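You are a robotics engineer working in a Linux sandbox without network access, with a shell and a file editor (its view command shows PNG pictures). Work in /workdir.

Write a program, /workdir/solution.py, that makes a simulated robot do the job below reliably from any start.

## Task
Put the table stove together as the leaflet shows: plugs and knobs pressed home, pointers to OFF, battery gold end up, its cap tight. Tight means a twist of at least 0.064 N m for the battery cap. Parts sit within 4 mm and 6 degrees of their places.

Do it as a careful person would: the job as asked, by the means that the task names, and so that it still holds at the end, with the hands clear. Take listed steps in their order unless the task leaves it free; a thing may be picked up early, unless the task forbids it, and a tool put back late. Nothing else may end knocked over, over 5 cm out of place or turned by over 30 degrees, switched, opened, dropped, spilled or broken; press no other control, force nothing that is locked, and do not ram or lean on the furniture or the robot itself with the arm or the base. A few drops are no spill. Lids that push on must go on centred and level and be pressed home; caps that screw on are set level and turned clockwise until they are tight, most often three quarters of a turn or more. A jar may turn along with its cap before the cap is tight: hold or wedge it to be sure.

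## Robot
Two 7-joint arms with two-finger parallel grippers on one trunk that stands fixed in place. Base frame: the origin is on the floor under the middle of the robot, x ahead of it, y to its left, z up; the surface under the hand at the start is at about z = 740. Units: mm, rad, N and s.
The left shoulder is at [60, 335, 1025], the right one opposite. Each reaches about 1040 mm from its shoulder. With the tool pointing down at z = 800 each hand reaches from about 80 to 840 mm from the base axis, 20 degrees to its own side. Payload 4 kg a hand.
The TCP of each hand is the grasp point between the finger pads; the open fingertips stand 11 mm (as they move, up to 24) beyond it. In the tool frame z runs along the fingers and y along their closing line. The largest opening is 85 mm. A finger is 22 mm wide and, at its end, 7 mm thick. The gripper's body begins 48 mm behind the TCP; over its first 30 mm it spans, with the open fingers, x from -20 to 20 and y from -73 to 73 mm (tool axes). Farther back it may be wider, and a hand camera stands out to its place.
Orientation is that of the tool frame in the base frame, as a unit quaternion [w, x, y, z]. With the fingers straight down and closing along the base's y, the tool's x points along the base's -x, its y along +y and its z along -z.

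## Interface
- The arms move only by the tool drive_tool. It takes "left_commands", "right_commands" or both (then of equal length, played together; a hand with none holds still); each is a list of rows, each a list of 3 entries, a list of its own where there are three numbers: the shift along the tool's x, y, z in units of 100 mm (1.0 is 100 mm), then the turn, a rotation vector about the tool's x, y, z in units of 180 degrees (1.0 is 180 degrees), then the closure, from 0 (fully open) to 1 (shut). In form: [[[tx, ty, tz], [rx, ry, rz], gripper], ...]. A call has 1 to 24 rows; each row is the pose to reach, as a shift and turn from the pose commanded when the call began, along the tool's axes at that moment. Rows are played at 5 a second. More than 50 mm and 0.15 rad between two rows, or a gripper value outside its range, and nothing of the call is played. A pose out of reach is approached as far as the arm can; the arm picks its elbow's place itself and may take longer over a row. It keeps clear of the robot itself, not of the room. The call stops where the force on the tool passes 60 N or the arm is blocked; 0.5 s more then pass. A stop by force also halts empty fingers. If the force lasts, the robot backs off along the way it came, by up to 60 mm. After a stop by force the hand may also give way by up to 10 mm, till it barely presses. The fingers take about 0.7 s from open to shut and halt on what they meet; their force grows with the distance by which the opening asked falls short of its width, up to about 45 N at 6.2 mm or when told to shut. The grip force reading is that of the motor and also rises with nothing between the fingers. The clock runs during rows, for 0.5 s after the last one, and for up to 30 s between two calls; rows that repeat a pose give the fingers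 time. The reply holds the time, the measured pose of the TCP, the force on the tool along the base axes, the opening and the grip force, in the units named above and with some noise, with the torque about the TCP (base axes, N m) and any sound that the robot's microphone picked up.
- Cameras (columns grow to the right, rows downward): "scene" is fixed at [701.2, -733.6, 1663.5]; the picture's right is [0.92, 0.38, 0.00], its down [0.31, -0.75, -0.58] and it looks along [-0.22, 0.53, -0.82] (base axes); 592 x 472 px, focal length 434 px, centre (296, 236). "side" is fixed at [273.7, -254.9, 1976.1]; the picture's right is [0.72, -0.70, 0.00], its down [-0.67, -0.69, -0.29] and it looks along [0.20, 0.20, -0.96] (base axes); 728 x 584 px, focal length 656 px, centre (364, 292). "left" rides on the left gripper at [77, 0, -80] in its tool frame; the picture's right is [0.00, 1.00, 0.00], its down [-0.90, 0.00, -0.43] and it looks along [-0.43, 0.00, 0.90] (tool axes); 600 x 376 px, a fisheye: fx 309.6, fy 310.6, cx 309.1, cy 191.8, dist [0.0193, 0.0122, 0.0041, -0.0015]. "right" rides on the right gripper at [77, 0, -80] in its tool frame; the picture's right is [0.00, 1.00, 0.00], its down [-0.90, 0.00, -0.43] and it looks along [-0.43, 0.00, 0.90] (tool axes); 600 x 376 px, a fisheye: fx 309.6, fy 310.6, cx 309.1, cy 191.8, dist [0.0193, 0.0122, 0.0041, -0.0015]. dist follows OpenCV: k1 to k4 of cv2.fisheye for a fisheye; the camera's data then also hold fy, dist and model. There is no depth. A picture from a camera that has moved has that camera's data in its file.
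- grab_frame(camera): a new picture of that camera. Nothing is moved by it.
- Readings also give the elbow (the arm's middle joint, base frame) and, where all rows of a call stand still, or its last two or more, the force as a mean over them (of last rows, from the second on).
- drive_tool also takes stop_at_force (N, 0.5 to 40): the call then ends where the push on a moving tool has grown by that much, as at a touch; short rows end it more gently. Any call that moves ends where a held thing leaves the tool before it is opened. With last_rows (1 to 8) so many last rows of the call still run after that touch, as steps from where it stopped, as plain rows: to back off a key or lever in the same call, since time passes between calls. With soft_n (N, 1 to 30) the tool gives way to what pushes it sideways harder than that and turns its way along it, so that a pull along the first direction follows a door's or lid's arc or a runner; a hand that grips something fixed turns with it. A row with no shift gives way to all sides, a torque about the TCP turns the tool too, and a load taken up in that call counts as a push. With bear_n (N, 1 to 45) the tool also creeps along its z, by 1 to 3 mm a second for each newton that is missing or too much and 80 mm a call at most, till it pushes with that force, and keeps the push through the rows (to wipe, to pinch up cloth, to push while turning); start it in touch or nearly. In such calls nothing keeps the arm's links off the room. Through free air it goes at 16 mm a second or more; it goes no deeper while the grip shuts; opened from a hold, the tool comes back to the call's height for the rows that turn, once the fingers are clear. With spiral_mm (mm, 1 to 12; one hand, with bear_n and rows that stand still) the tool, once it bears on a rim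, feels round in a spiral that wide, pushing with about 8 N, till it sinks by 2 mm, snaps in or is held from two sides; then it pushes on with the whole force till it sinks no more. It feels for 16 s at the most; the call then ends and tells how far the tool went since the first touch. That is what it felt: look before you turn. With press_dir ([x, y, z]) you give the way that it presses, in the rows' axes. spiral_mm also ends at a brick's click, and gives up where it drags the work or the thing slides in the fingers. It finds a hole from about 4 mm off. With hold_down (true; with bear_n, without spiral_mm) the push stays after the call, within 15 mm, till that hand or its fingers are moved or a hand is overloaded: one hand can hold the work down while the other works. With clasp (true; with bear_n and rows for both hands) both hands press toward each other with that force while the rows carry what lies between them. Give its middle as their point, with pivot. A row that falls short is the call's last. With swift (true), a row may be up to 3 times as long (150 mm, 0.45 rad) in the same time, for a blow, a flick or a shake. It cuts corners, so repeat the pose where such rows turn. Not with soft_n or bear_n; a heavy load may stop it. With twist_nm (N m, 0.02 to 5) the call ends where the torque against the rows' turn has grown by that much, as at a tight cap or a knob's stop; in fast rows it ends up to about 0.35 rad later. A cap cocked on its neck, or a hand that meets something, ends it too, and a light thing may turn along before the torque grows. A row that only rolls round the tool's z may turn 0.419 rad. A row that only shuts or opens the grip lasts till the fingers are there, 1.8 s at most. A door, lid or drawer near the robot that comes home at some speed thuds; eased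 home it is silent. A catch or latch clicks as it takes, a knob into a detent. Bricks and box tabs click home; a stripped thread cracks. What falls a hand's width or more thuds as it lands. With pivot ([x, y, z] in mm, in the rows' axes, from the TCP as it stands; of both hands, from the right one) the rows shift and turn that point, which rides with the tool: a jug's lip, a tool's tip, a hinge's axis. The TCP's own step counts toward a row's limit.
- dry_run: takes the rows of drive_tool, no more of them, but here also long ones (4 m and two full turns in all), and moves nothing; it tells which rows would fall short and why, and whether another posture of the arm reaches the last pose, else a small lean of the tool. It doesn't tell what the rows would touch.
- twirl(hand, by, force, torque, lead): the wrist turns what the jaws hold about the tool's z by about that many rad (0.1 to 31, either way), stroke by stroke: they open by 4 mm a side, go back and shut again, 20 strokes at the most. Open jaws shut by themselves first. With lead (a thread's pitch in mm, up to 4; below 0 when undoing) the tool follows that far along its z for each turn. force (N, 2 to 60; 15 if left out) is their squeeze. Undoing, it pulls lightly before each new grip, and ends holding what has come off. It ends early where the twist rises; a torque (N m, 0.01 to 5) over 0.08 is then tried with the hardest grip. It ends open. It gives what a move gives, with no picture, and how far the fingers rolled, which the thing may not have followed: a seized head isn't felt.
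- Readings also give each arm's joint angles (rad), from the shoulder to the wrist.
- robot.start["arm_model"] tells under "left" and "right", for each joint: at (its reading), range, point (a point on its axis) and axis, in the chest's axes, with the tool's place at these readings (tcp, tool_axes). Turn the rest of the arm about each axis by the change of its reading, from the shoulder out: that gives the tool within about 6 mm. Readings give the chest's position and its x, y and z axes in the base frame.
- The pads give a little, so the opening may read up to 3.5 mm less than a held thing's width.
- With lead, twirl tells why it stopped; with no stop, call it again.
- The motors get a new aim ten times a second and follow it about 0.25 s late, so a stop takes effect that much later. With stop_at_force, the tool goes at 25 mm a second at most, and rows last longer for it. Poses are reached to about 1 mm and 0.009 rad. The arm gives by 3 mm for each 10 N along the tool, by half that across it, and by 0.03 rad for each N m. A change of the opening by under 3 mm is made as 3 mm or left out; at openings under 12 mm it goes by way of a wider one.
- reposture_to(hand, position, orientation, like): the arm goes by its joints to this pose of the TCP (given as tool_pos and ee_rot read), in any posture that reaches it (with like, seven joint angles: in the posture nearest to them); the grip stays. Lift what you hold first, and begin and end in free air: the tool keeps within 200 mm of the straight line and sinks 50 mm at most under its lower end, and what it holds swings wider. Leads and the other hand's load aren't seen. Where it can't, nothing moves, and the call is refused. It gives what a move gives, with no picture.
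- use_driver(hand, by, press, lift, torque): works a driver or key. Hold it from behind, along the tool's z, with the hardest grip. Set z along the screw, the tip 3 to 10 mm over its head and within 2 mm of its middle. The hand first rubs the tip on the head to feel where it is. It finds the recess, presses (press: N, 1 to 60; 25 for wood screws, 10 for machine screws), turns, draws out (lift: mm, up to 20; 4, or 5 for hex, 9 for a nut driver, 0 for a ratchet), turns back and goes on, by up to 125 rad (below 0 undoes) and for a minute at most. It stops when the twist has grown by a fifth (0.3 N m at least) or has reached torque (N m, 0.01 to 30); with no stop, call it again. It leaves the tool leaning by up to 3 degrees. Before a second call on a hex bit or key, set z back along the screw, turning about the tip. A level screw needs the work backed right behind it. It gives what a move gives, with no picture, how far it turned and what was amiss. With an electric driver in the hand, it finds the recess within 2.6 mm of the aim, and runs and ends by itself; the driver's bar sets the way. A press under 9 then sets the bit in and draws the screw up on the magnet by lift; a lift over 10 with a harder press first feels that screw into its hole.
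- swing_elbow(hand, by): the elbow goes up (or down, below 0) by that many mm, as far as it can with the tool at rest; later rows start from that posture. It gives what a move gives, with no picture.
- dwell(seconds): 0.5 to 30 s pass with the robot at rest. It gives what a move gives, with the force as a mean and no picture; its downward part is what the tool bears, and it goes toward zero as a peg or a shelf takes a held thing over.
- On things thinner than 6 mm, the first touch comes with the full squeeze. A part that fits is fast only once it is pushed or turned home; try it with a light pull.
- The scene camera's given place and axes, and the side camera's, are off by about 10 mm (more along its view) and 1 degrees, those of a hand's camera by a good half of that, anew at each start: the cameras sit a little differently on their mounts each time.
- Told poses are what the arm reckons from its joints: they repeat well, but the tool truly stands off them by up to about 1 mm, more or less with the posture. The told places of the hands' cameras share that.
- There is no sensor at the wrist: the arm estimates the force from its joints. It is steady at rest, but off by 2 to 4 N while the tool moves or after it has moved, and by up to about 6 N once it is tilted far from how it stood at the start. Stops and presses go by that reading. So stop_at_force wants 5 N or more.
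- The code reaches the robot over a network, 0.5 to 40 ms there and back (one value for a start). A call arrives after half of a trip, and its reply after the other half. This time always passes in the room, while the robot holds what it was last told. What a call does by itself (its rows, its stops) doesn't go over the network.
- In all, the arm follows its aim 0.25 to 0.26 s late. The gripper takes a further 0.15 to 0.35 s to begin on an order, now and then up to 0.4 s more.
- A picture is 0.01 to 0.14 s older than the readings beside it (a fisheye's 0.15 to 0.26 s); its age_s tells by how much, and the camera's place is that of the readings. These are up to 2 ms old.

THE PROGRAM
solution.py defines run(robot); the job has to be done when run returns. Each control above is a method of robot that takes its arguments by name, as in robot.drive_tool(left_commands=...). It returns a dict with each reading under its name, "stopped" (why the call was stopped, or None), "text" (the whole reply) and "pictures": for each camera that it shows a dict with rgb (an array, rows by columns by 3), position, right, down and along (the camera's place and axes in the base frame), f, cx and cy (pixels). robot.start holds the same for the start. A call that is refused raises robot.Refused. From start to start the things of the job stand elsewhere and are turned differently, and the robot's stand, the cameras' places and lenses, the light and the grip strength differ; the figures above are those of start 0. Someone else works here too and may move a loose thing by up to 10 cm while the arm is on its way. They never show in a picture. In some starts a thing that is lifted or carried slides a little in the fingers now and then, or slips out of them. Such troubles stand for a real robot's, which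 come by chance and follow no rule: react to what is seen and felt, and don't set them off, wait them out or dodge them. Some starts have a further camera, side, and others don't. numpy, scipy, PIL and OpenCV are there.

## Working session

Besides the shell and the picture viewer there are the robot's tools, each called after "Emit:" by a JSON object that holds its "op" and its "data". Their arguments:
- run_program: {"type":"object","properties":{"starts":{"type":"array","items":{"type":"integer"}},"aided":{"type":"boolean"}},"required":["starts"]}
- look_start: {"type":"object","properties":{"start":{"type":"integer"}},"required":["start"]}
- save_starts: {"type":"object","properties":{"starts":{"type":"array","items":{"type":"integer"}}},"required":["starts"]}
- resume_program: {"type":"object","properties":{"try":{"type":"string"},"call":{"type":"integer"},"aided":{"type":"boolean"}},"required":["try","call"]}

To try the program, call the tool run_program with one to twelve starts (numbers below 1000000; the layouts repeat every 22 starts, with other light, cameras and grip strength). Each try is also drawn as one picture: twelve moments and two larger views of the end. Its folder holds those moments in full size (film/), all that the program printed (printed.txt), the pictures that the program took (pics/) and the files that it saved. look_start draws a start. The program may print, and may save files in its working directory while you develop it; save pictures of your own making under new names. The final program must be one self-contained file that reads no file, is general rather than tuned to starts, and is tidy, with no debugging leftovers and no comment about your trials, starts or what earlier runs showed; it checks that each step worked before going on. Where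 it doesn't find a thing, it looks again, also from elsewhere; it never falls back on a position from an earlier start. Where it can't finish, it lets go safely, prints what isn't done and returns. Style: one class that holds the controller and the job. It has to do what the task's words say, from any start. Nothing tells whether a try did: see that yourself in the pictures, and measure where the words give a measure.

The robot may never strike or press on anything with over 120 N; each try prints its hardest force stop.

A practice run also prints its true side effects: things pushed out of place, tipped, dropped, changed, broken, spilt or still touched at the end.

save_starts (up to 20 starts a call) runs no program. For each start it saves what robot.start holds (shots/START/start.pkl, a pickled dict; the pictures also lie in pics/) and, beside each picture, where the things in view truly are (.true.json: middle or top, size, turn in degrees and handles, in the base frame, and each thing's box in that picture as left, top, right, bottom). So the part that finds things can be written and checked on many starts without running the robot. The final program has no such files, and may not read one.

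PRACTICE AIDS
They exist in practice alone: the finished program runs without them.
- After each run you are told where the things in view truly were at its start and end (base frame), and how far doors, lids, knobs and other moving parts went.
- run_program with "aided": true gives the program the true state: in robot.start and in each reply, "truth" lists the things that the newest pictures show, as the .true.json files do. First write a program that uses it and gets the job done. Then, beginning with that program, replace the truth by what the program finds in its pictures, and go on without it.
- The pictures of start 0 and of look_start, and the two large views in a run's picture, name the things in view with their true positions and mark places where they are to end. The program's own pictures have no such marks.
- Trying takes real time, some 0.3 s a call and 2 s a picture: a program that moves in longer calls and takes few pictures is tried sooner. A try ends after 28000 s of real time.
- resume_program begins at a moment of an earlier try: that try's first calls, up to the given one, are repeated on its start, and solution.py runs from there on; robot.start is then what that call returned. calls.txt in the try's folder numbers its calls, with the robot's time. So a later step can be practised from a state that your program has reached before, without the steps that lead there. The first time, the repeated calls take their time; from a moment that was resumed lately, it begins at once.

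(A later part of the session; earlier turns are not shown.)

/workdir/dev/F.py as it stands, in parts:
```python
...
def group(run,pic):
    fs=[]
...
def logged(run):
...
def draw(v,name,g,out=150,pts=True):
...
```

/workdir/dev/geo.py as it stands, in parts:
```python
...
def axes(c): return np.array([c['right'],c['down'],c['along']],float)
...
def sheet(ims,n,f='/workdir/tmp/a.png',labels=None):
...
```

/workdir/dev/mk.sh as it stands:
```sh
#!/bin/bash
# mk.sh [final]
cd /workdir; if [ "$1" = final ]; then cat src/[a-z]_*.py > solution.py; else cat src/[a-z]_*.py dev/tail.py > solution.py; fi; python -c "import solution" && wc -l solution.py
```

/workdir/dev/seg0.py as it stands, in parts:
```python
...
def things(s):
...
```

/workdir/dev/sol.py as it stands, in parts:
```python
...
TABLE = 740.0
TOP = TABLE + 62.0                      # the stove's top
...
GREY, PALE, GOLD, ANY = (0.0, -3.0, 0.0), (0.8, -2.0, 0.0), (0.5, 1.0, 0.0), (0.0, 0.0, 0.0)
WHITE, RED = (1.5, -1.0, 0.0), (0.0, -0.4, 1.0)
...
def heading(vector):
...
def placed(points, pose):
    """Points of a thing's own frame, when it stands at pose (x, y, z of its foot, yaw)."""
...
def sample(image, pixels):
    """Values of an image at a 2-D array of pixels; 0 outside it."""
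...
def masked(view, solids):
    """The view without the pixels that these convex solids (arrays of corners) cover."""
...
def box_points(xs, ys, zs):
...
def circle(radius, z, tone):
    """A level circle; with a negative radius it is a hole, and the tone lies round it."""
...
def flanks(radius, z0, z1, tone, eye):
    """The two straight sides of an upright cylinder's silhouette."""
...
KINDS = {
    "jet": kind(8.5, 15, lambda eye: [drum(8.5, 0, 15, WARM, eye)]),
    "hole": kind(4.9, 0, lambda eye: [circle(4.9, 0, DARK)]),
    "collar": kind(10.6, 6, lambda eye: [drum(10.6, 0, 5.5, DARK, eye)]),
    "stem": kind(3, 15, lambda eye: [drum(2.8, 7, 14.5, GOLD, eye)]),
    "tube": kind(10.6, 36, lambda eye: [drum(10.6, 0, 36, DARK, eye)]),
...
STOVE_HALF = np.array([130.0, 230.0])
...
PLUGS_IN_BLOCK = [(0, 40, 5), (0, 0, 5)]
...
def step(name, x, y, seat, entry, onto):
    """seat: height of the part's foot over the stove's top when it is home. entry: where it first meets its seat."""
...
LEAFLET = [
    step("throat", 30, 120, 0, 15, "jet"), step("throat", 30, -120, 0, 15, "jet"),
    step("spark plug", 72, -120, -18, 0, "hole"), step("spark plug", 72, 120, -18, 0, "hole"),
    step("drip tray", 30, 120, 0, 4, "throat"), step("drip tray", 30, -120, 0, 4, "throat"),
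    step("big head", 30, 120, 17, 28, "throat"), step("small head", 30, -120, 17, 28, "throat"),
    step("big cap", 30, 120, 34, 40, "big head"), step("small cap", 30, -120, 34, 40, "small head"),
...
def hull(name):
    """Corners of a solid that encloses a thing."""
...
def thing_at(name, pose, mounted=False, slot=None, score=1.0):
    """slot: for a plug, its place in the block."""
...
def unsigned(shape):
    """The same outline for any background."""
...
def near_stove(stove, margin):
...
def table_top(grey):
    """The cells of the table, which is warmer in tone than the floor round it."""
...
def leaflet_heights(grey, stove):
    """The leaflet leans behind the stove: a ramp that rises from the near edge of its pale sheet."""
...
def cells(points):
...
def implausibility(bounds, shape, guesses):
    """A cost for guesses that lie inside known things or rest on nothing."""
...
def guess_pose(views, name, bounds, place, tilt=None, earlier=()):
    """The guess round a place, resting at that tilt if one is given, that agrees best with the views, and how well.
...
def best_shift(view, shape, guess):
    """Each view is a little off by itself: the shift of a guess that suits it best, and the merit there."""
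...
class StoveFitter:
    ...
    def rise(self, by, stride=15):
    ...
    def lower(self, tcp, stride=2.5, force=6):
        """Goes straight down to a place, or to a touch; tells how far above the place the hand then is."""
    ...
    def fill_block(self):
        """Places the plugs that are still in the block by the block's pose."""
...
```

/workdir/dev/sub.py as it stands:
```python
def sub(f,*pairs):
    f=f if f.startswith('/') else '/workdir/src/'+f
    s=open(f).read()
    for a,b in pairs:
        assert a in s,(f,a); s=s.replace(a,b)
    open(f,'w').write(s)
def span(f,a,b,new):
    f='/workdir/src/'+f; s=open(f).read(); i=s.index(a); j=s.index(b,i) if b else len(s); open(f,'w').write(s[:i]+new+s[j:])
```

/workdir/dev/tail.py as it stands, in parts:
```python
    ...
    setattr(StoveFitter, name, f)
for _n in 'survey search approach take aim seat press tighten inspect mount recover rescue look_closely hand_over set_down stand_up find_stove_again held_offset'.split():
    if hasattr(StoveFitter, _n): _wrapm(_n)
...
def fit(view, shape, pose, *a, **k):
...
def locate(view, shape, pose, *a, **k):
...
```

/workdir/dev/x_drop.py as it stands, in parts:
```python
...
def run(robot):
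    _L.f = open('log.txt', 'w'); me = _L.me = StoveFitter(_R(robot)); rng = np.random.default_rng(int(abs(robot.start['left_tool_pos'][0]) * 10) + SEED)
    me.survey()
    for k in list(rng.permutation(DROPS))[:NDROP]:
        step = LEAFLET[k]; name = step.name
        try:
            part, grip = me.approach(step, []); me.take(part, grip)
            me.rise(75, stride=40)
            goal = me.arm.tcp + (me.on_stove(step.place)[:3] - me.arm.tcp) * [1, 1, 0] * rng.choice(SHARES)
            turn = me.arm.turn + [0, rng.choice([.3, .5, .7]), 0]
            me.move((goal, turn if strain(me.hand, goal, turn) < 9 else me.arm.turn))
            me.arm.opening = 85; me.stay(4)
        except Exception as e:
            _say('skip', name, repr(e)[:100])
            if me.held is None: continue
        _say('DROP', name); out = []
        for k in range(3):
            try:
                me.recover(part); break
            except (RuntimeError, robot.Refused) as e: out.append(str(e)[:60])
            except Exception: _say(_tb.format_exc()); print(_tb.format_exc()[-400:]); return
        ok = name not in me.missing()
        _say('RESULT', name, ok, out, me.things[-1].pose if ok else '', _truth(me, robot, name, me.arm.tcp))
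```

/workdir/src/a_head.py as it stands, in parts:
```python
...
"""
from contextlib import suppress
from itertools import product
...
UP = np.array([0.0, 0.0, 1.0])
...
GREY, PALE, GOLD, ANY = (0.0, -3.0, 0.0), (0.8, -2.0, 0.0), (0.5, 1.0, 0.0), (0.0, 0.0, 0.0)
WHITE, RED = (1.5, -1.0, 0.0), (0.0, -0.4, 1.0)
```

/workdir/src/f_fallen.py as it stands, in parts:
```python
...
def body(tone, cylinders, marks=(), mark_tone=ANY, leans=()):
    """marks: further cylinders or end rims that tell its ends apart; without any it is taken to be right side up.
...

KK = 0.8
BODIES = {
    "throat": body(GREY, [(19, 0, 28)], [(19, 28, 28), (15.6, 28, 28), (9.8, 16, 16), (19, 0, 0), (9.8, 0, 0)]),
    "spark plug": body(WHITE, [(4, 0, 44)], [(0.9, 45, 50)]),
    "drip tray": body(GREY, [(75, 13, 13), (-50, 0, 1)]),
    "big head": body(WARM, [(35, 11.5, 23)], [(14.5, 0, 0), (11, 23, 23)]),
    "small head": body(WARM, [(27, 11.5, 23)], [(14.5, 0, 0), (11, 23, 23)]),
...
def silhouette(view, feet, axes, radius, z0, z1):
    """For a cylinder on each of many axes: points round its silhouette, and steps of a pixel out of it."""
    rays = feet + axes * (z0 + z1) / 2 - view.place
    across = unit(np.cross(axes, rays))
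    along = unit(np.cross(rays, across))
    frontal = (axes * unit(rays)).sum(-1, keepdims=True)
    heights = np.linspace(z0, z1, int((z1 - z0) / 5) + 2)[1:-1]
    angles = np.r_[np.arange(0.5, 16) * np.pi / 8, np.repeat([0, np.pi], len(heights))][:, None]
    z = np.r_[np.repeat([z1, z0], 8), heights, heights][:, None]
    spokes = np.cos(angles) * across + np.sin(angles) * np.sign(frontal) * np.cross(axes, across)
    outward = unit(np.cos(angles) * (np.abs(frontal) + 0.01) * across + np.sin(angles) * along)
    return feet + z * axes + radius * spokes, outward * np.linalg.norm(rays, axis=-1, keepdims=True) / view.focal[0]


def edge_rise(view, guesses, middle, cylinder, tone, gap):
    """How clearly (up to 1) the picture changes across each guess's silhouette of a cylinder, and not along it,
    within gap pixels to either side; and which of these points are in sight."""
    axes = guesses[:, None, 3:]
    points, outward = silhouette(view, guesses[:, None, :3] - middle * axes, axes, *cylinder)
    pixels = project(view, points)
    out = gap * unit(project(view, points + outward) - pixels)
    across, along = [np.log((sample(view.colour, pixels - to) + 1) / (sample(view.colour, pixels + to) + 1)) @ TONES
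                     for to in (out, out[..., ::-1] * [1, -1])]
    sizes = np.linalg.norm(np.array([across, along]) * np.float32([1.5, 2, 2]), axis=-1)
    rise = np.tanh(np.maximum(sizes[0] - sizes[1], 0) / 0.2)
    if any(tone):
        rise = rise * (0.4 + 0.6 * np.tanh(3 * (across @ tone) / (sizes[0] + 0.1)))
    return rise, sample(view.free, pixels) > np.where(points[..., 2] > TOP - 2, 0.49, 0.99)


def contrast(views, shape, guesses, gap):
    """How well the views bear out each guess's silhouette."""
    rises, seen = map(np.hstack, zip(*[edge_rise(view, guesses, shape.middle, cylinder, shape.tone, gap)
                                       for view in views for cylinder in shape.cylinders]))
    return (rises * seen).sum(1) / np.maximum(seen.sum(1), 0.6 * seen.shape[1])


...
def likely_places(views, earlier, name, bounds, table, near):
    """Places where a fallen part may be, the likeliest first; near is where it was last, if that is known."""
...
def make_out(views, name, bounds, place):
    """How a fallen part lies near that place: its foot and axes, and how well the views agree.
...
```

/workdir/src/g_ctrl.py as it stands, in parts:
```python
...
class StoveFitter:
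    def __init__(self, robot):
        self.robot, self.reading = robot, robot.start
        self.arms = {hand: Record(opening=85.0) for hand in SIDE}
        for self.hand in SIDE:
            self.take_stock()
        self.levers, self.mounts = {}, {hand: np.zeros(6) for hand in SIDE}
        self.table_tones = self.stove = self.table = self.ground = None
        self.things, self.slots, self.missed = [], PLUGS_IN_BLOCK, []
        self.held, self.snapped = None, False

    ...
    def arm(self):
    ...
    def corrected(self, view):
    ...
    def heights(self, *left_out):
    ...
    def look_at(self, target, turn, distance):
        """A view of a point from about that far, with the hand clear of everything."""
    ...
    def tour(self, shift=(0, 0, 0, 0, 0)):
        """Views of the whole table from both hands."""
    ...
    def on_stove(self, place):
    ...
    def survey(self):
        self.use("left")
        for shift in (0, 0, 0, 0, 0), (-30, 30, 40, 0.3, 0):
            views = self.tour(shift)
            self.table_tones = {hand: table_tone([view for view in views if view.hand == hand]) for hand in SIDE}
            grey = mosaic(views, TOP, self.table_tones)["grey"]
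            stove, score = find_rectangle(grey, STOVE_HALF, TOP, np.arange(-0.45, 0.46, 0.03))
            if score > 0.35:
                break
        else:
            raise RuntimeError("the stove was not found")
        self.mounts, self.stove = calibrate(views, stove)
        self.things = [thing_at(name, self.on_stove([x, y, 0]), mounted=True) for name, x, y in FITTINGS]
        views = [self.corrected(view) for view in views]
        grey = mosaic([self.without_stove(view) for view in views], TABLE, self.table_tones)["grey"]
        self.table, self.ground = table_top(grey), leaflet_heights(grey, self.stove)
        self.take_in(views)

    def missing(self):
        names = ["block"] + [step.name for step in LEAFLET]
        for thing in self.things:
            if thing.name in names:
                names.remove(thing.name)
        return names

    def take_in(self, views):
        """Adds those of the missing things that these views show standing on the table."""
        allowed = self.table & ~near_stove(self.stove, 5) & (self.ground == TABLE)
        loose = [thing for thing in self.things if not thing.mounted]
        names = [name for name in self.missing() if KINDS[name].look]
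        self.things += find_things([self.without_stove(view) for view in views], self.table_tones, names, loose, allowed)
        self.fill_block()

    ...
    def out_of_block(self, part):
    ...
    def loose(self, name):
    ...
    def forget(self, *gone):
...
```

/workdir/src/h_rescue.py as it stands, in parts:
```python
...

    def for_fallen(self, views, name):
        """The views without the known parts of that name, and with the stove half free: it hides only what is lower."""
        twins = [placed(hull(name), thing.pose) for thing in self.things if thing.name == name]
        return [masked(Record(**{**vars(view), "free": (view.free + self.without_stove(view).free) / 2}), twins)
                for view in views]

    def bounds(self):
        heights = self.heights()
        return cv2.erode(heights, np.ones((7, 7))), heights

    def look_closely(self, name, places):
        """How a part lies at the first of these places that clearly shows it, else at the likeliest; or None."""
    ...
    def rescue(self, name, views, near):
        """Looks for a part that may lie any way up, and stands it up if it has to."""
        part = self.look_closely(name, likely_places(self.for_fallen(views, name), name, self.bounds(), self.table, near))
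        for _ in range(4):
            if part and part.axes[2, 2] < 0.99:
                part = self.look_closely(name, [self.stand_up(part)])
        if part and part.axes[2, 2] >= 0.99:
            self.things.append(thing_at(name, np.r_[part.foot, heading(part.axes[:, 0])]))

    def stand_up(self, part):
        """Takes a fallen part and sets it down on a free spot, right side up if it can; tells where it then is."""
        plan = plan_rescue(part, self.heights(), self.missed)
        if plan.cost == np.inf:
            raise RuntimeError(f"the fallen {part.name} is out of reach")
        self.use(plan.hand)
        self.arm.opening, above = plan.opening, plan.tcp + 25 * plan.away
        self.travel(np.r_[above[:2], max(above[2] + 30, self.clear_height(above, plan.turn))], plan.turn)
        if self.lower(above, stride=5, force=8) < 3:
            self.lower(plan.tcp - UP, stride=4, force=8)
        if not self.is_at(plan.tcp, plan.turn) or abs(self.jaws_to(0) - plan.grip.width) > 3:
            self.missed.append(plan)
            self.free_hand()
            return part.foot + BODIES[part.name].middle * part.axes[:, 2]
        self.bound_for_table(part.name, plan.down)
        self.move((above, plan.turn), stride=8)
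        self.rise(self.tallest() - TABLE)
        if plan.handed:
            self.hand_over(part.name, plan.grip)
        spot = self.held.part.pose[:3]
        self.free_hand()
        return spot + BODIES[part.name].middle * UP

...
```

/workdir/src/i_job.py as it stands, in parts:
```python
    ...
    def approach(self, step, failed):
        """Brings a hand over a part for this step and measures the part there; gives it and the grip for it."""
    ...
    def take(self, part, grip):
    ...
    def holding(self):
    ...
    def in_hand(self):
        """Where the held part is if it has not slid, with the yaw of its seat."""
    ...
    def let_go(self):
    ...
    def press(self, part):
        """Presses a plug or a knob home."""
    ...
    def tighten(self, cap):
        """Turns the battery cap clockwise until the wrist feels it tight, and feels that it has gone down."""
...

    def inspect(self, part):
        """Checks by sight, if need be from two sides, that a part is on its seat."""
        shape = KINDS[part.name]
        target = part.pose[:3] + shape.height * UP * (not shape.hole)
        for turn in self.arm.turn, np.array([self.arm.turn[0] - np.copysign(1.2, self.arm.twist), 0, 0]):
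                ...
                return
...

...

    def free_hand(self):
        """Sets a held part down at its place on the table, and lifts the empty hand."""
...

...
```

```bash
cd /workdir/dev; cat > q.py <<'E'
from sub import *
sub('f_fallen.py',('KK = 0.8\n',''),('KK *','0.6 *'))
sub('h_rescue.py',('''        heights = self.heights()
        return cv2.erode(heights, np.ones((7, 7))), heights
''','''        least = self.heights()
        for block in self.loose("block"):
            holes = placed(PLUGS_IN_BLOCK, block.pose)
            least[cells(holes)] = holes[:, 2]
        return cv2.erode(least, np.ones((7, 7))), self.heights()
'''),
('''        part = self.look_closely(name, likely_places(self.for_fallen(views, name), name, self.bounds(), self.table, near))
''','''        now, then = self.for_fallen(views, name), self.for_fallen(self.first_views, name)
        part = self.look_closely(name, likely_places(now, then, name, self.bounds(), self.table, near))
'''))
sub('g_ctrl.py',('self.table_tones = self.stove = self.table = self.ground = None','self.first_views = self.table_tones = self.stove = self.table = self.ground = None'),
('''        views = [self.corrected(view) for view in views]
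        grey''','''        views = self.first_views = [self.corrected(view) for view in views]
        grey'''),
('''        self.table, self.ground = table_top(grey), leaflet_heights(grey, self.stove)
''','''        self.ground = leaflet_heights(grey, self.stove)
        self.table = table_top(grey) & (self.ground == TABLE)
'''),(' & ~near_stove(self.stove, 5) & (self.ground == TABLE)',' & ~near_stove(self.stove, 5)'))
E
python q.py
cat > t19.py <<'E'
from F import *
from multiprocessing import Pool
POS=[('024',12,29,0),('024',7,98,0),('024',8,66,0),('024',10,87,0),('024',14,90,0),('024',9,116,0),('024',9,125,0),('024',10,72,90),('024',10,84,90),('024',14,87,90),('024',8,63,90),('023',0,76,90),('023',1,78,90)]
NEG=[('024',12,32),('024',12,44),('024',13,79),('024',9,119),('024',10,66),('024',10,69),('024',7,107),('023',0,44),('023',4,150)]
def one(c):
    run=f'{c[0]}_start{c[1]}'; me,name,V=group(run,c[2]); v=V[len(V)//2]; g=next(x[2] for x in logged(run) if x[0]==c[2])
    pl={(12,29):[334,100,765],(7,98):[392,66,765]}.get(c[1:3],g[:3])
    p=make_out(V,name,me.bounds(),np.array(pl,float)); h=np.r_[p.foot+p.axes[:,2]*BODIES[name].middle,p.axes[:,2]]
    return 't%d z%d %.2f'%(np.degrees(np.arccos(p.axes[2,2])),p.foot[2],p.score),draw(V[0],name,h,130)
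for a in sys.argv[1:]:
    exec(a,vars(sol)); R=Pool(2).map(one,POS+NEG); print(a,'\n +',' | '.join(r[0] for r in R[:len(POS)]),'\n -',' | '.join(r[0] for r in R[len(POS):])); sheet([r[1] for r in R],11)
E
time OMP_NUM_THREADS=1 python t19.py pass 'BODIES["spark plug"]=body(PALE,[(4,0,44)],[(.9,45,50),(4,44,44),(4,0,0)])'
```

```text
pass 
 + t90 z743 0.38 | t89 z743 0.52 | t0 z740 0.43 | t0 z740 0.53 | t0 z740 0.51 | t0 z745 0.61 | t0 z745 0.83 | t90 z805 0.63 | t90 z743 0.91 | t89 z743 0.83 | t90 z763 0.85 | t89 z805 0.57 | t90 z743 0.68 
 - t90 z750 0.44 | t90 z776 0.52 | t89 z743 0.51 | t89 z774 0.51 | t90 z743 0.44 | t90 z808 0.44 | t90 z743 0.51 | t0 z745 0.52 | t90 z763 0.46
BODIES["spark plug"]=body(PALE,[(4,0,44)],[(.9,45,50),(4,44,44),(4,0,0)]) 
 + t90 z743 0.41 | t90 z743 0.53 | t0 z740 0.55 | t0 z740 0.65 | t0 z740 0.61 | t0 z745 0.73 | t0 z745 0.99 | t90 z805 0.65 | t90 z743 0.95 | t90 z743 0.86 | t90 z763 0.93 | t90 z805 0.58 | t90 z743 0.71 
 - t89 z750 0.47 | t89 z776 0.62 | t90 z743 0.49 | t89 z774 0.60 | t90 z743 0.43 | t90 z808 0.50 | t90 z743 0.51 | t0 z745 0.67 | t90 z763 0.54
real	1m54.203s
user	3m23.021s
sys	0m6.013s
```

View /workdir/tmp/a.png

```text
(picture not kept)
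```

```bash
cd /workdir/dev; cat > q.py <<'E'
from sub import *
sub('f_fallen.py',('int((z1 - z0) / 5) + 2)[1:-1]','int((z1 - z0) / min(radius ** 2 / 3, 5)) + 2)[1:-1]'),
('''    angles = np.r_[np.arange(0.5, 16) * np.pi / 8, np.repeat([0, np.pi], len(heights))][:, None]
    z = np.r_[np.repeat([z1, z0], 8), heights, heights][:, None]
''','''    half = np.r_[np.arange(0.5, 8) * np.pi / 8, 0 * heights]
    angles, z = np.r_[half, half + np.pi][:, None], np.r_[[z1] * 8, heights, [z0] * 8, heights][:, None]
'''),('steps of a pixel out of it."""','steps of a pixel out of it.\n    The second half of the points lies opposite the first."""'),
('''    return rise, sample(view.free, pixels) > np.where(points[..., 2] > TOP - 2, 0.49, 0.99)
''','''    seen = sample(view.free, pixels) > np.where(points[..., 2] > TOP - 2, 0.49, 0.99)
    opposite = np.roll(np.where(seen, rise, 1), rise.shape[1] // 2, 1)
    return np.minimum(rise, opposite + OP), seen
'''),('0) / 0.2)\n    if any','0) / SC)\n    if any'),('BODIES = {','OP, SC = 0.2, 0.2\nBODIES = {'),
('body(WHITE, [(4, 0, 44)], [(0.9, 45, 50)])','body(PALE, [(4, 0, 44)], [(0.9, 45.5, 49.5), (4, 44, 44), (4, 0, 0)])'))
E
python q.py; time OMP_NUM_THREADS=1 python t19.py pass SC=.1
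```

```text
pass 
 + t90 z743 0.18 | t90 z743 0.36 | t0 z740 0.42 | t0 z740 0.43 | t0 z740 0.43 | t0 z745 0.58 | t0 z745 0.69 | t90 z805 0.52 | t90 z743 0.89 | t90 z743 0.82 | t90 z763 0.84 | t89 z805 0.40 | t89 z743 0.72 
 - t90 z750 0.28 | t28 z769 0.37 | t90 z743 0.51 | t89 z774 0.37 | t90 z743 0.20 | t46 z743 0.25 | t89 z743 0.21 | t0 z745 0.48 | t90 z763 0.35
SC=.1 
 + t90 z743 0.27 | t90 z743 0.44 | t0 z740 0.59 | t0 z740 0.59 | t0 z740 0.58 | t0 z745 0.65 | t0 z745 0.76 | t90 z805 0.59 | t90 z743 1.01 | t90 z743 0.91 | t90 z763 0.99 | t91 z801 0.53 | t89 z743 0.83 
 - t90 z750 0.37 | t29 z762 0.44 | t90 z743 0.56 | t90 z774 0.46 | t172 z791 0.28 | t21 z743 0.33 | t151 z785 0.29 | t0 z745 0.55 | t90 z763 0.47
real	3m1.475s
user	5m24.900s
sys	0m15.300s
```

View /workdir/tmp/a.png

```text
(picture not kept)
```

```bash
cd /workdir/dev; cat > q.py <<'E'
from F import *
ims=[]; sol.SC=.1
for run,p,pl in ('024_start12',29,[334,100,765]),('024_start7',98,[392,66,765]):
    me,name,V=group(run,p); sh=BODIES[name]
    h,s=guess_pose(V,name,me.bounds(),np.array(pl,float),0); print(h,s,[best_shift(v,sh,h[None]) for v in V])
    k=np.r_[pl[:2],762,0,0,1.]; print([best_shift(v,sh,k[None]) for v in V],implausibility(me.bounds(),sh,k[None]))
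    ims+=[draw(v,name,h,220) for v in V]
sheet(ims,6)
E
python q.py
```

```text
[316.47  81.5  762.     0.     0.     1.  ] 0.08916407436593807 [array([-2.1 , -1.5 ,  0.06]), array([-2.4 ,  1.2 ,  0.24]), array([0.  , 0.  , 0.04])]
[array([-2.4, -2.4,  0. ]), array([-1.2 ,  0.  ,  0.47]), array([ 0.9 , -0.6 ,  0.33])] [0.]
[393.21  70.71 762.     0.     0.     1.  ] 0.42241568769650917 [array([-2.4, -2.4,  0. ]), array([-0.3, -0.3,  0.4]), array([0.  , 0.  , 0.64])]
[array([-2.4, -2.4,  0. ]), array([1.8 , 1.2 , 0.03]), array([0.  , 2.4 , 0.23])] [0.]
```

View /workdir/tmp/a.png

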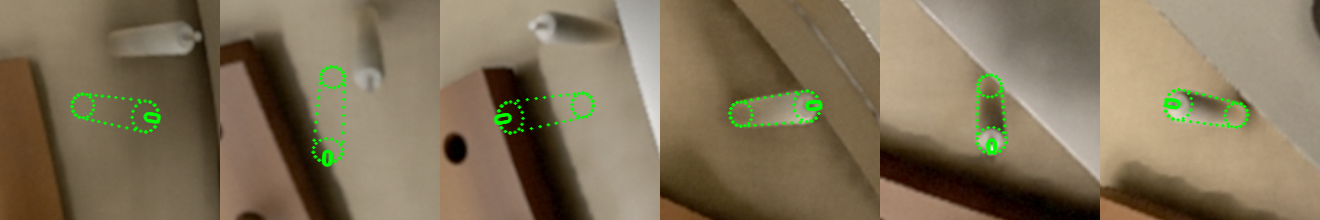

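```bash
cd /workdir/dev; cat > q.py <<'E'
from sub import *
span('h_rescue.py','    def for_fallen','    def bounds','''    def for_fallen(self, views, name):
        """The views without the known parts of that name. The stove's top is half free: it hides only what is lower."""
        twins = [placed(hull(name), thing.pose) for thing in self.things if thing.name == name]
        tiles = [placed(box_points([x, x + 65], [y, y + 46], [0]), self.stove)
                 for x in np.arange(-STOVE_HALF[0], STOVE_HALF[0], 65) for y in np.arange(-STOVE_HALF[1], STOVE_HALF[1], 46)]
        return [masked(Record(**{**vars(view), "free": (view.free + masked(view, tiles).free) / 2}), twins)
                for view in views]

''')
E
python q.py; time OMP_NUM_THREADS=1 python t19.py SC=.1 'BODIES["spark plug"].tone=ANY' 'SC=.2'
```

```text
SC=.1 
 + t0 z740 0.59 | t0 z740 0.77 | t0 z740 0.59 | t0 z740 0.59 | t0 z740 0.58 | t0 z745 0.65 | t0 z745 0.76 | t90 z805 0.59 | t90 z743 1.01 | t90 z743 0.96 | t90 z763 1.00 | t91 z801 0.53 | t89 z743 0.83 
 - t90 z750 0.37 | t29 z762 0.44 | t154 z781 0.45 | t90 z774 0.46 | t172 z791 0.28 | t89 z811 0.32 | t151 z785 0.29 | t0 z745 0.74 | t90 z763 0.42
BODIES["spark plug"].tone=ANY 
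 + t0 z740 0.92 | t0 z740 1.11 | t0 z740 0.92 | t0 z740 0.96 | t0 z740 0.96 | t0 z745 0.80 | t0 z745 0.80 | t90 z805 0.92 | t90 z743 1.07 | t90 z743 0.95 | t90 z763 1.09 | t89 z805 0.80 | t89 z743 0.87 
 - t171 z789 0.73 | t89 z746 0.49 | t89 z743 0.62 | t90 z774 0.58 | t180 z789 0.78 | t93 z805 0.52 | t90 z743 0.63 | t0 z745 0.81 | t90 z743 0.66
SC=.2 
 + t0 z740 0.69 | t0 z740 0.87 | t0 z740 0.63 | t0 z740 0.66 | t0 z740 0.65 | t0 z745 0.68 | t0 z745 0.71 | t89 z805 0.76 | t90 z743 0.93 | t90 z743 0.84 | t90 z763 0.93 | t89 z805 0.61 | t90 z743 0.75 
 - t0 z744 0.40 | t180 z833 0.50 | t120 z768 0.52 | t89 z774 0.47 | t179 z789 0.60 | t92 z805 0.38 | t90 z743 0.53 | t0 z745 0.69 | t90 z743 0.53
real	4m27.362s
user	7m47.792s
sys	0m22.238s
```

```bash
cd /workdir/dev; cat > q.py <<'E'
from sub import *
sub('f_fallen.py',('OP, SC = 0.2, 0.2\n',''),('opposite + OP','opposite + 0.25'),('/ SC)','/ (0.1 if tone == PALE else 0.2))'),('3 * (across @ tone) /','3 * (across @ tone + 0.05) /'))
sub('a_head.py',('WHITE, RED = (1.5, -1.0, 0.0), (0.0, -0.4, 1.0)','RED = (0.0, -0.4, 1.0)'))
E
python q.py; export OMP_NUM_THREADS=1; python t19.py pass; python t17.py 023
```

```text
pass 
 + t0 z740 0.54 | t0 z740 0.73 | t0 z740 0.56 | t0 z740 0.55 | t0 z740 0.56 | t0 z745 0.65 | t0 z745 0.75 | t89 z805 0.59 | t90 z743 1.00 | t90 z743 0.93 | t90 z763 0.97 | t92 z802 0.54 | t90 z743 0.82 
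 - t89 z750 0.35 | t90 z776 0.38 | t142 z781 0.47 | t150 z799 0.45 | t90 z743 0.28 | t89 z811 0.34 | t89 z743 0.28 | t0 z745 0.71 | t90 z763 0.40/workdir/dev/t17.py:8: RuntimeWarning: invalid value encountered in arccos
  p=make_out(V,name,me.bounds(),g[:3]); tilt=np.degrees(np.arccos(p.axes[2,2])); c=p.foot+p.axes[:,2]*KINDS[name].height/2
multiprocessing.pool.RemoteTraceback: 
"""
Traceback (most recent call last):
  File "/workdir/dev/t17.py", line 12, in one
    return bad,'%s:%d %s t%d/%s e%.1f s%.2f'%(run.replace('start',''),pic,name,tilt,tt,e,p.score),name,p.score
               ~~~~~~~~~~~~~~~~~~~~~~~~~~~~~^~~~~~~~~~~~~~~~~~~~~~~~~~~~~~~~~~~~~~~~~~~~~~~~~~~~~
ValueError: cannot convert float NaN to integer
"""

The above exception was the direct cause of the following exception:

Traceback (most recent call last):
  File "/workdir/dev/t17.py", line 16, in <module>
    R=Pool(2).map(one,J); print('\n'.join(r[1] for r in R if r[0])); print(sum(not r[0] for r in R),'good of',len(R),{n:round(min(r[3] for r in R if r[2]==n and not r[0] and r[3]>.5),2) for n in {r[2] for r in R if not r[0]}})
ValueError: cannot convert float NaN to integer
```

```bash
cd /workdir/dev; cat > q.py <<'E'
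from sub import *
sub('f_fallen.py',('/ (0.1 if tone == PALE else 0.2))','/ (0.09 if shape.tone == PALE else 0.2))'),('tone + 0.05) /','tone + 0.07) /'),
('def edge_rise(view, guesses, middle,','def edge_rise(view, guesses, shape,'),('- middle * axes, axes, *cylinder','- shape.middle * axes, axes, *cylinder'),('edge_rise(view, guesses, shape.middle,','edge_rise(view, guesses, shape,'))
E
python q.py; sed -i 's/np.arccos(p.axes\[2,2\])/np.arccos(p.axes[2,2]*.999999)/' t17.py t19.py; export OMP_NUM_THREADS=1; python t19.py pass; python t17.py 023
```

```text
pass 
 + t0 z740 0.68 | t0 z740 0.83 | t0 z740 0.74 | t0 z740 0.71 | t0 z740 0.74 | t0 z745 0.72 | t0 z745 0.81 | t90 z805 0.66 | t90 z743 1.05 | t90 z743 0.97 | t90 z763 1.07 | t93 z802 0.60 | t90 z743 0.87 
 - t90 z750 0.42 | t90 z752 0.48 | t158 z786 0.57 | t89 z774 0.53 | t172 z791 0.37 | t90 z811 0.39 | t150 z785 0.39 | t0 z745 0.80 | t90 z763 0.49

79 good of 79 {'battery cap': np.float64(0.78), 'knob': np.float64(0.73), 'big cap': np.float64(0.81), 'drip tray': np.float64(0.83), 'throat': np.float64(0.92), 'pan rest': np.float64(0.87), 'small head': np.float64(0.78), 'battery': np.float64(0.79), 'simmer cap': np.float64(0.95), 'small cap': np.float64(0.84), 'big head': np.float64(0.79), 'spark plug': np.float64(0.6)}
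```

```bash
cd /workdir/dev; cat > q.py <<'E'
from sub import *
sub('g_ctrl.py',('self.things, self.slots, self.missed = [], PLUGS_IN_BLOCK, []','self.things, self.slots, self.fallen, self.missed = [], PLUGS_IN_BLOCK, set(), []'),
('''        names = [name for name in self.missing() if KINDS[name].look]
''','''        names = [name for name in self.missing(self.fallen) if KINDS[name].look]
'''),
('''    def missing(self):
        names = ["block"] + [step.name for step in LEAFLET]
        for thing in self.things:
            if thing.name in names:
                names.remove(thing.name)
        return names
''','''    def missing(self, besides=()):
        needed = Counter(["block"] + [step.name for step in LEAFLET])
        return list((needed - Counter(thing.name for thing in self.things) - Counter(besides)).elements())
'''),('"""Adds those of the missing things that these views show standing on the table."""','"""Adds the missing things that these views show on the table, but none that may lie any way up."""'))
sub('a_head.py',('from contextlib','from collections import Counter\nfrom contextlib'))
sub('h_rescue.py',('''        now, then = self.for_fallen''','''        self.fallen.add(name)
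        now, then = self.for_fallen'''),('''heading(part.axes[:, 0])]))
''','''heading(part.axes[:, 0])]))
            self.fallen.remove(name)
'''))
span('i_job.py','    def inspect','    def free_hand','''    def is_seen(self, name, seat, enough=0.33):
        """Checks by sight, if need be from two sides, that a part is on its seat."""
        shape = KINDS[name]
        target = seat[:3] + shape.height * UP * (not shape.hole)
        for turn in self.arm.turn, np.array([self.arm.turn[0] - np.copysign(1.2, self.arm.twist), 0, 0]):
            view = self.look_at(target, turn, max(150, 3 * shape.radius))
            pose, score = fit(view, unsigned(shape.outline), seat, (0, 1, 3) if shape.period else (0, 1))
            if score > enough and np.linalg.norm((pose - seat)[:2]) < 4.8 and abs(pose[3] - seat[3]) < 0.1:
                return True
        return False

    def mount(self, step):
        """One step of the leaflet, with fresh tries after a mishap."""
        failed, part = [], None
        for attempt in range(7):
            try:
                if not (attempt and self.recover(part, step)):
                    part, grip = self.approach(step, failed)
                    failed.append(grip)
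                    self.take(part, grip)
                    self.seat(step)
                    self.let_go()
                self.out_of_block(part)
                part.pose, part.mounted = self.on_stove(step.place), True
                if part.name in ("spark plug", "knob"):
                    self.press(part)
                elif part.name == "battery cap":
                    self.tighten(part)
                if self.is_seen(part.name, part.pose):
                    return
                print(f"Mishap: the {part.name} is not seen on its seat.")
            except (RuntimeError, self.robot.Refused) as mishap:
                print(f"Mishap: {mishap}.")
        raise RuntimeError(f"the {step.name} could not be mounted")

    def recover(self, part, step):
        """Frees the hand after a mishap and finds out afresh how the part lies; tells whether it fell onto its seat."""
        dropped, seat = self.held is not None and not self.holding(), self.on_stove(step.place)
        near = self.in_hand() if dropped else part and part.pose
        self.free_hand()
        if dropped and np.hypot(*(near - seat)[:2]) < 8 and self.is_seen(part.name, seat, enough=0.5):
            return True
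        if part is not None:
            self.out_of_block(part)
            self.forget(part)
            if part.name in self.missing():
                self.rescue(part.name, [self.corrected(view) for view in self.tour()], near)
        return False

''')
sub('/workdir/dev/tail.py',('tighten inspect','tighten is_seen'))
sub('/workdir/dev/x_drop.py',('me.recover(part)','me.recover(part, step)'))
E
python q.py; cat sumlog.py; cat > q.py <<'E'
from F import *
for s,p in (12,29),(7,98),(8,66),(10,87),(14,90),(9,116),(9,125):
    run=f'024_start{s}'; me,name,V=group(run,p); g=next(x[2] for x in logged(run) if x[0]==p); pl={(12,29):[334,100,765],(7,98):[392,66,765]}.get((s,p),g[:3])
    h,_=guess_pose(V,name,me.bounds(),np.array(pl,float),0); pose=np.r_[h[:2],h[2]-22,0]
    for sh in KINDS[name].outline, lambda eye:[flanks(4,22,44,ANY,eye),circle(4,44,ANY)]:
        print(s,p,' '.join('%s %.2f'%((r[0]-pose)[:2].round(1),r[1]) for r in [locate(v,sh,pose+[1,-1,0,0]) for v in V]),end='  ||  ')
    print()
E
python q.py; grep -h "fit inspect" ../runs/022*/log.txt | awk '{n=$3; s=$NF; if(!(n in m)||s<m[n])m[n]=s; t[n]+=s;c[n]++} END{for(n in m)print n,m[n],t[n]/c[n]}'
```

```text
import sys,re,glob
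ALL='-a' in sys.argv
def out(r):
    h=[abs(float(x)) for x in re.findall(r'he\((\S+?),',r)+re.findall(r'he\(\S+?,(\S+?)\)',r)]
    if ALL or re.search(r'!!|SEARCH|SPIRAL|STOVE|thud|crack|\[stop',r) or max(h+[0])>(4.5 if 'tray' in r else 2.5): print(r)
for d in [a for a in sys.argv[1:] if a[0]!='-']:
    print('==',d); row=None
    for l in open(d+'/log.txt'):
        m=re.search(r'> mount (.*)',l)
        if m:
            if row: out(row)
            row='%4.0f %-11s'%(float(l.split()[0]),m[1][:11])
        if row is None: continue
        m=re.search(r'fit (\w+)-\S* \[.*\] d \[(.*)\] score (.*)',l)
        if m and m[1]!='held_pose': v=list(map(float,m[2].split())); row+=' %s(%.1f,%.1f%s)%s'%(m[1][:2],v[0],v[1],',%.1f'%v[2] if v[2] else '',m[3][1:] if m[3][0]=='0' else '1')
        m=re.search(r'< approach.*\{(left|right) \((\S+)',l)
        if m: row+=' '+m[1][0].upper()+m[2][:4]
        m=re.search(r'< held_pose +\(\[(.*)\] (.*)\)',l)
        if m: v=list(map(float,m[1].split())); row+=' H(%.1f,%.1f)%s'%(v[0],v[1],m[2][1:])
        if '> find_stove' in l: row+=' STOVE'
        if 'spiral_mm' in l: row+=' spiral' if 'battery cap' in row else ' SPIRAL'
        if 'heard' in l: row+=' <'+l.split('heard:')[1].split('|')[0].strip()[:25]+'>'
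        if '!!' in l: row+=' '+l[7:150].strip().replace('RuntimeError','')
        if '> search' in l: row+=' SEARCH'
        if '< press' in l and 'False' in l: row+=' NOSNAP'
        if 'STOP' in l and 'stop_at' not in l and 'spiral' not in l and 'twist at' not in l: row+=' ['+l.split('STOP')[1][:50].strip()+']'
    out(row)
12 29 [-1.  -0.1] 0.73 [0.1 1.2] 0.54 [ 1.7 -0.6] 0.58  ||  12 29 [-1.1 -0.2] 0.61 [-0.3  0.2] 0.51 [ 1.8 -0.6] 0.62  ||  
7 98 [0.1 0. ] 0.73 [0.6 0.3] 0.55 [ 0.  -0.4] 0.77  ||  7 98 [-1.   0.6] 0.62 [ 0.  -0.4] 0.58 [ 0.4 -1.2] 0.66  ||  
8 66 [-0.1  0.6] 0.47 [0.2 0.3] 0.65 [-0.2 -0.9] 0.63  ||  8 66 [-0.4 -0.9] 0.56 [-0.7  0.2] 0.57 [-0.3  0. ] 0.56  ||  
10 87 [0.1 0.9] 0.53 [0.5 0. ] 0.70 [-0.3 -1. ] 0.68  ||  10 87 [-0.2 -0.5] 0.56 [-0.5 -0.4] 0.55 [-0.3 -1.2] 0.64  ||  
14 90 [0.2 0.9] 0.61 [ 0.4 -0.5] 0.62 [-0.9 -0.8] 0.67  ||  14 90 [-0.3 -0.6] 0.49 [-0.9  0. ] 0.57 [-1. -1.] 0.66  ||  
9 116 [-0.4  0.1] 0.57 [ 0.5 -7.5] 0.66 [1.4 0.3] 0.57  ||  9 116 [-0.5  0.1] 0.61 [-1.   5.8] 0.61 [-1.  -0.9] 0.60  ||  
9 125 [ 0.6 -0.5] 0.60 [-0.6 -0.5] 0.58 [-0.6  0.8] 0.62  ||  9 125 [ 0.6 -0.5] 0.70 [-0.7 -0.5] 0.68 [-0.6  0.8] 0.66  ||  
inspect-simmercap 0.71 0.851111
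inspect-battery 0.49 0.542222
inspect-smallcap 0.59 0.782222
inspect-throat 0.60 0.70087
inspect-chromering 0.43 0.566667
inspect-sparkplug 0.60 0.733182
inspect-bighead 0.66 0.763
inspect-batterycap 0.63 0.681111
inspect-panrest 0.53 0.627222
inspect-driptray 0.40 0.54381
inspect-bigcap 0.65 0.786
inspect-smallhead 0.61 0.8
inspect-knob 0.63 0.716667
```

```bash
cd /workdir/dev; cat > q.py <<'E'
from sub import *
sub('i_job.py',('self.recover(part, step))','self.recover(part, step, attempt > 1))'),('def recover(self, part, step):','def recover(self, part, step, repeated):'),
('''        if part is not None:
            self.out_of_block(part)
''','''        if part and (dropped or repeated or not part.slot):
            self.out_of_block(part)
'''))
span('h_rescue.py','        if part and part.axes[2, 2] >= 0.99','    def stand_up','''        if part and part.axes[2, 2] >= 0.99:
            self.fallen.remove(name)
            slots = [slot for block in self.loose("block") for slot in PLUGS_IN_BLOCK
                     if name == "spark plug" and np.linalg.norm(placed(slot, block.pose) - part.foot) < 6]
            self.slots = list(dict.fromkeys(slots + self.slots))
            self.fill_block()
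            if not slots:
                self.things.insert(0, thing_at(name, np.r_[part.foot, heading(part.axes[:, 0])]))

''')
sub('/workdir/dev/x_drop.py',('me.recover(part, step)','me.recover(part, step, False)'),("        ok = name not in me.missing()\n","""        if name in me.missing():
            try: me.rescue(name, [me.corrected(v) for v in me.tour((-30, 40, -30, 0.3, 0))], None)
            except (RuntimeError, robot.Refused) as e: out.append(str(e)[:60]); me.free_hand()
        ok = name not in me.missing()
"""))
E
python q.py; cd ..; dev/mk.sh; cp -r src bak/src_025
```

```text
1714 solution.py
```

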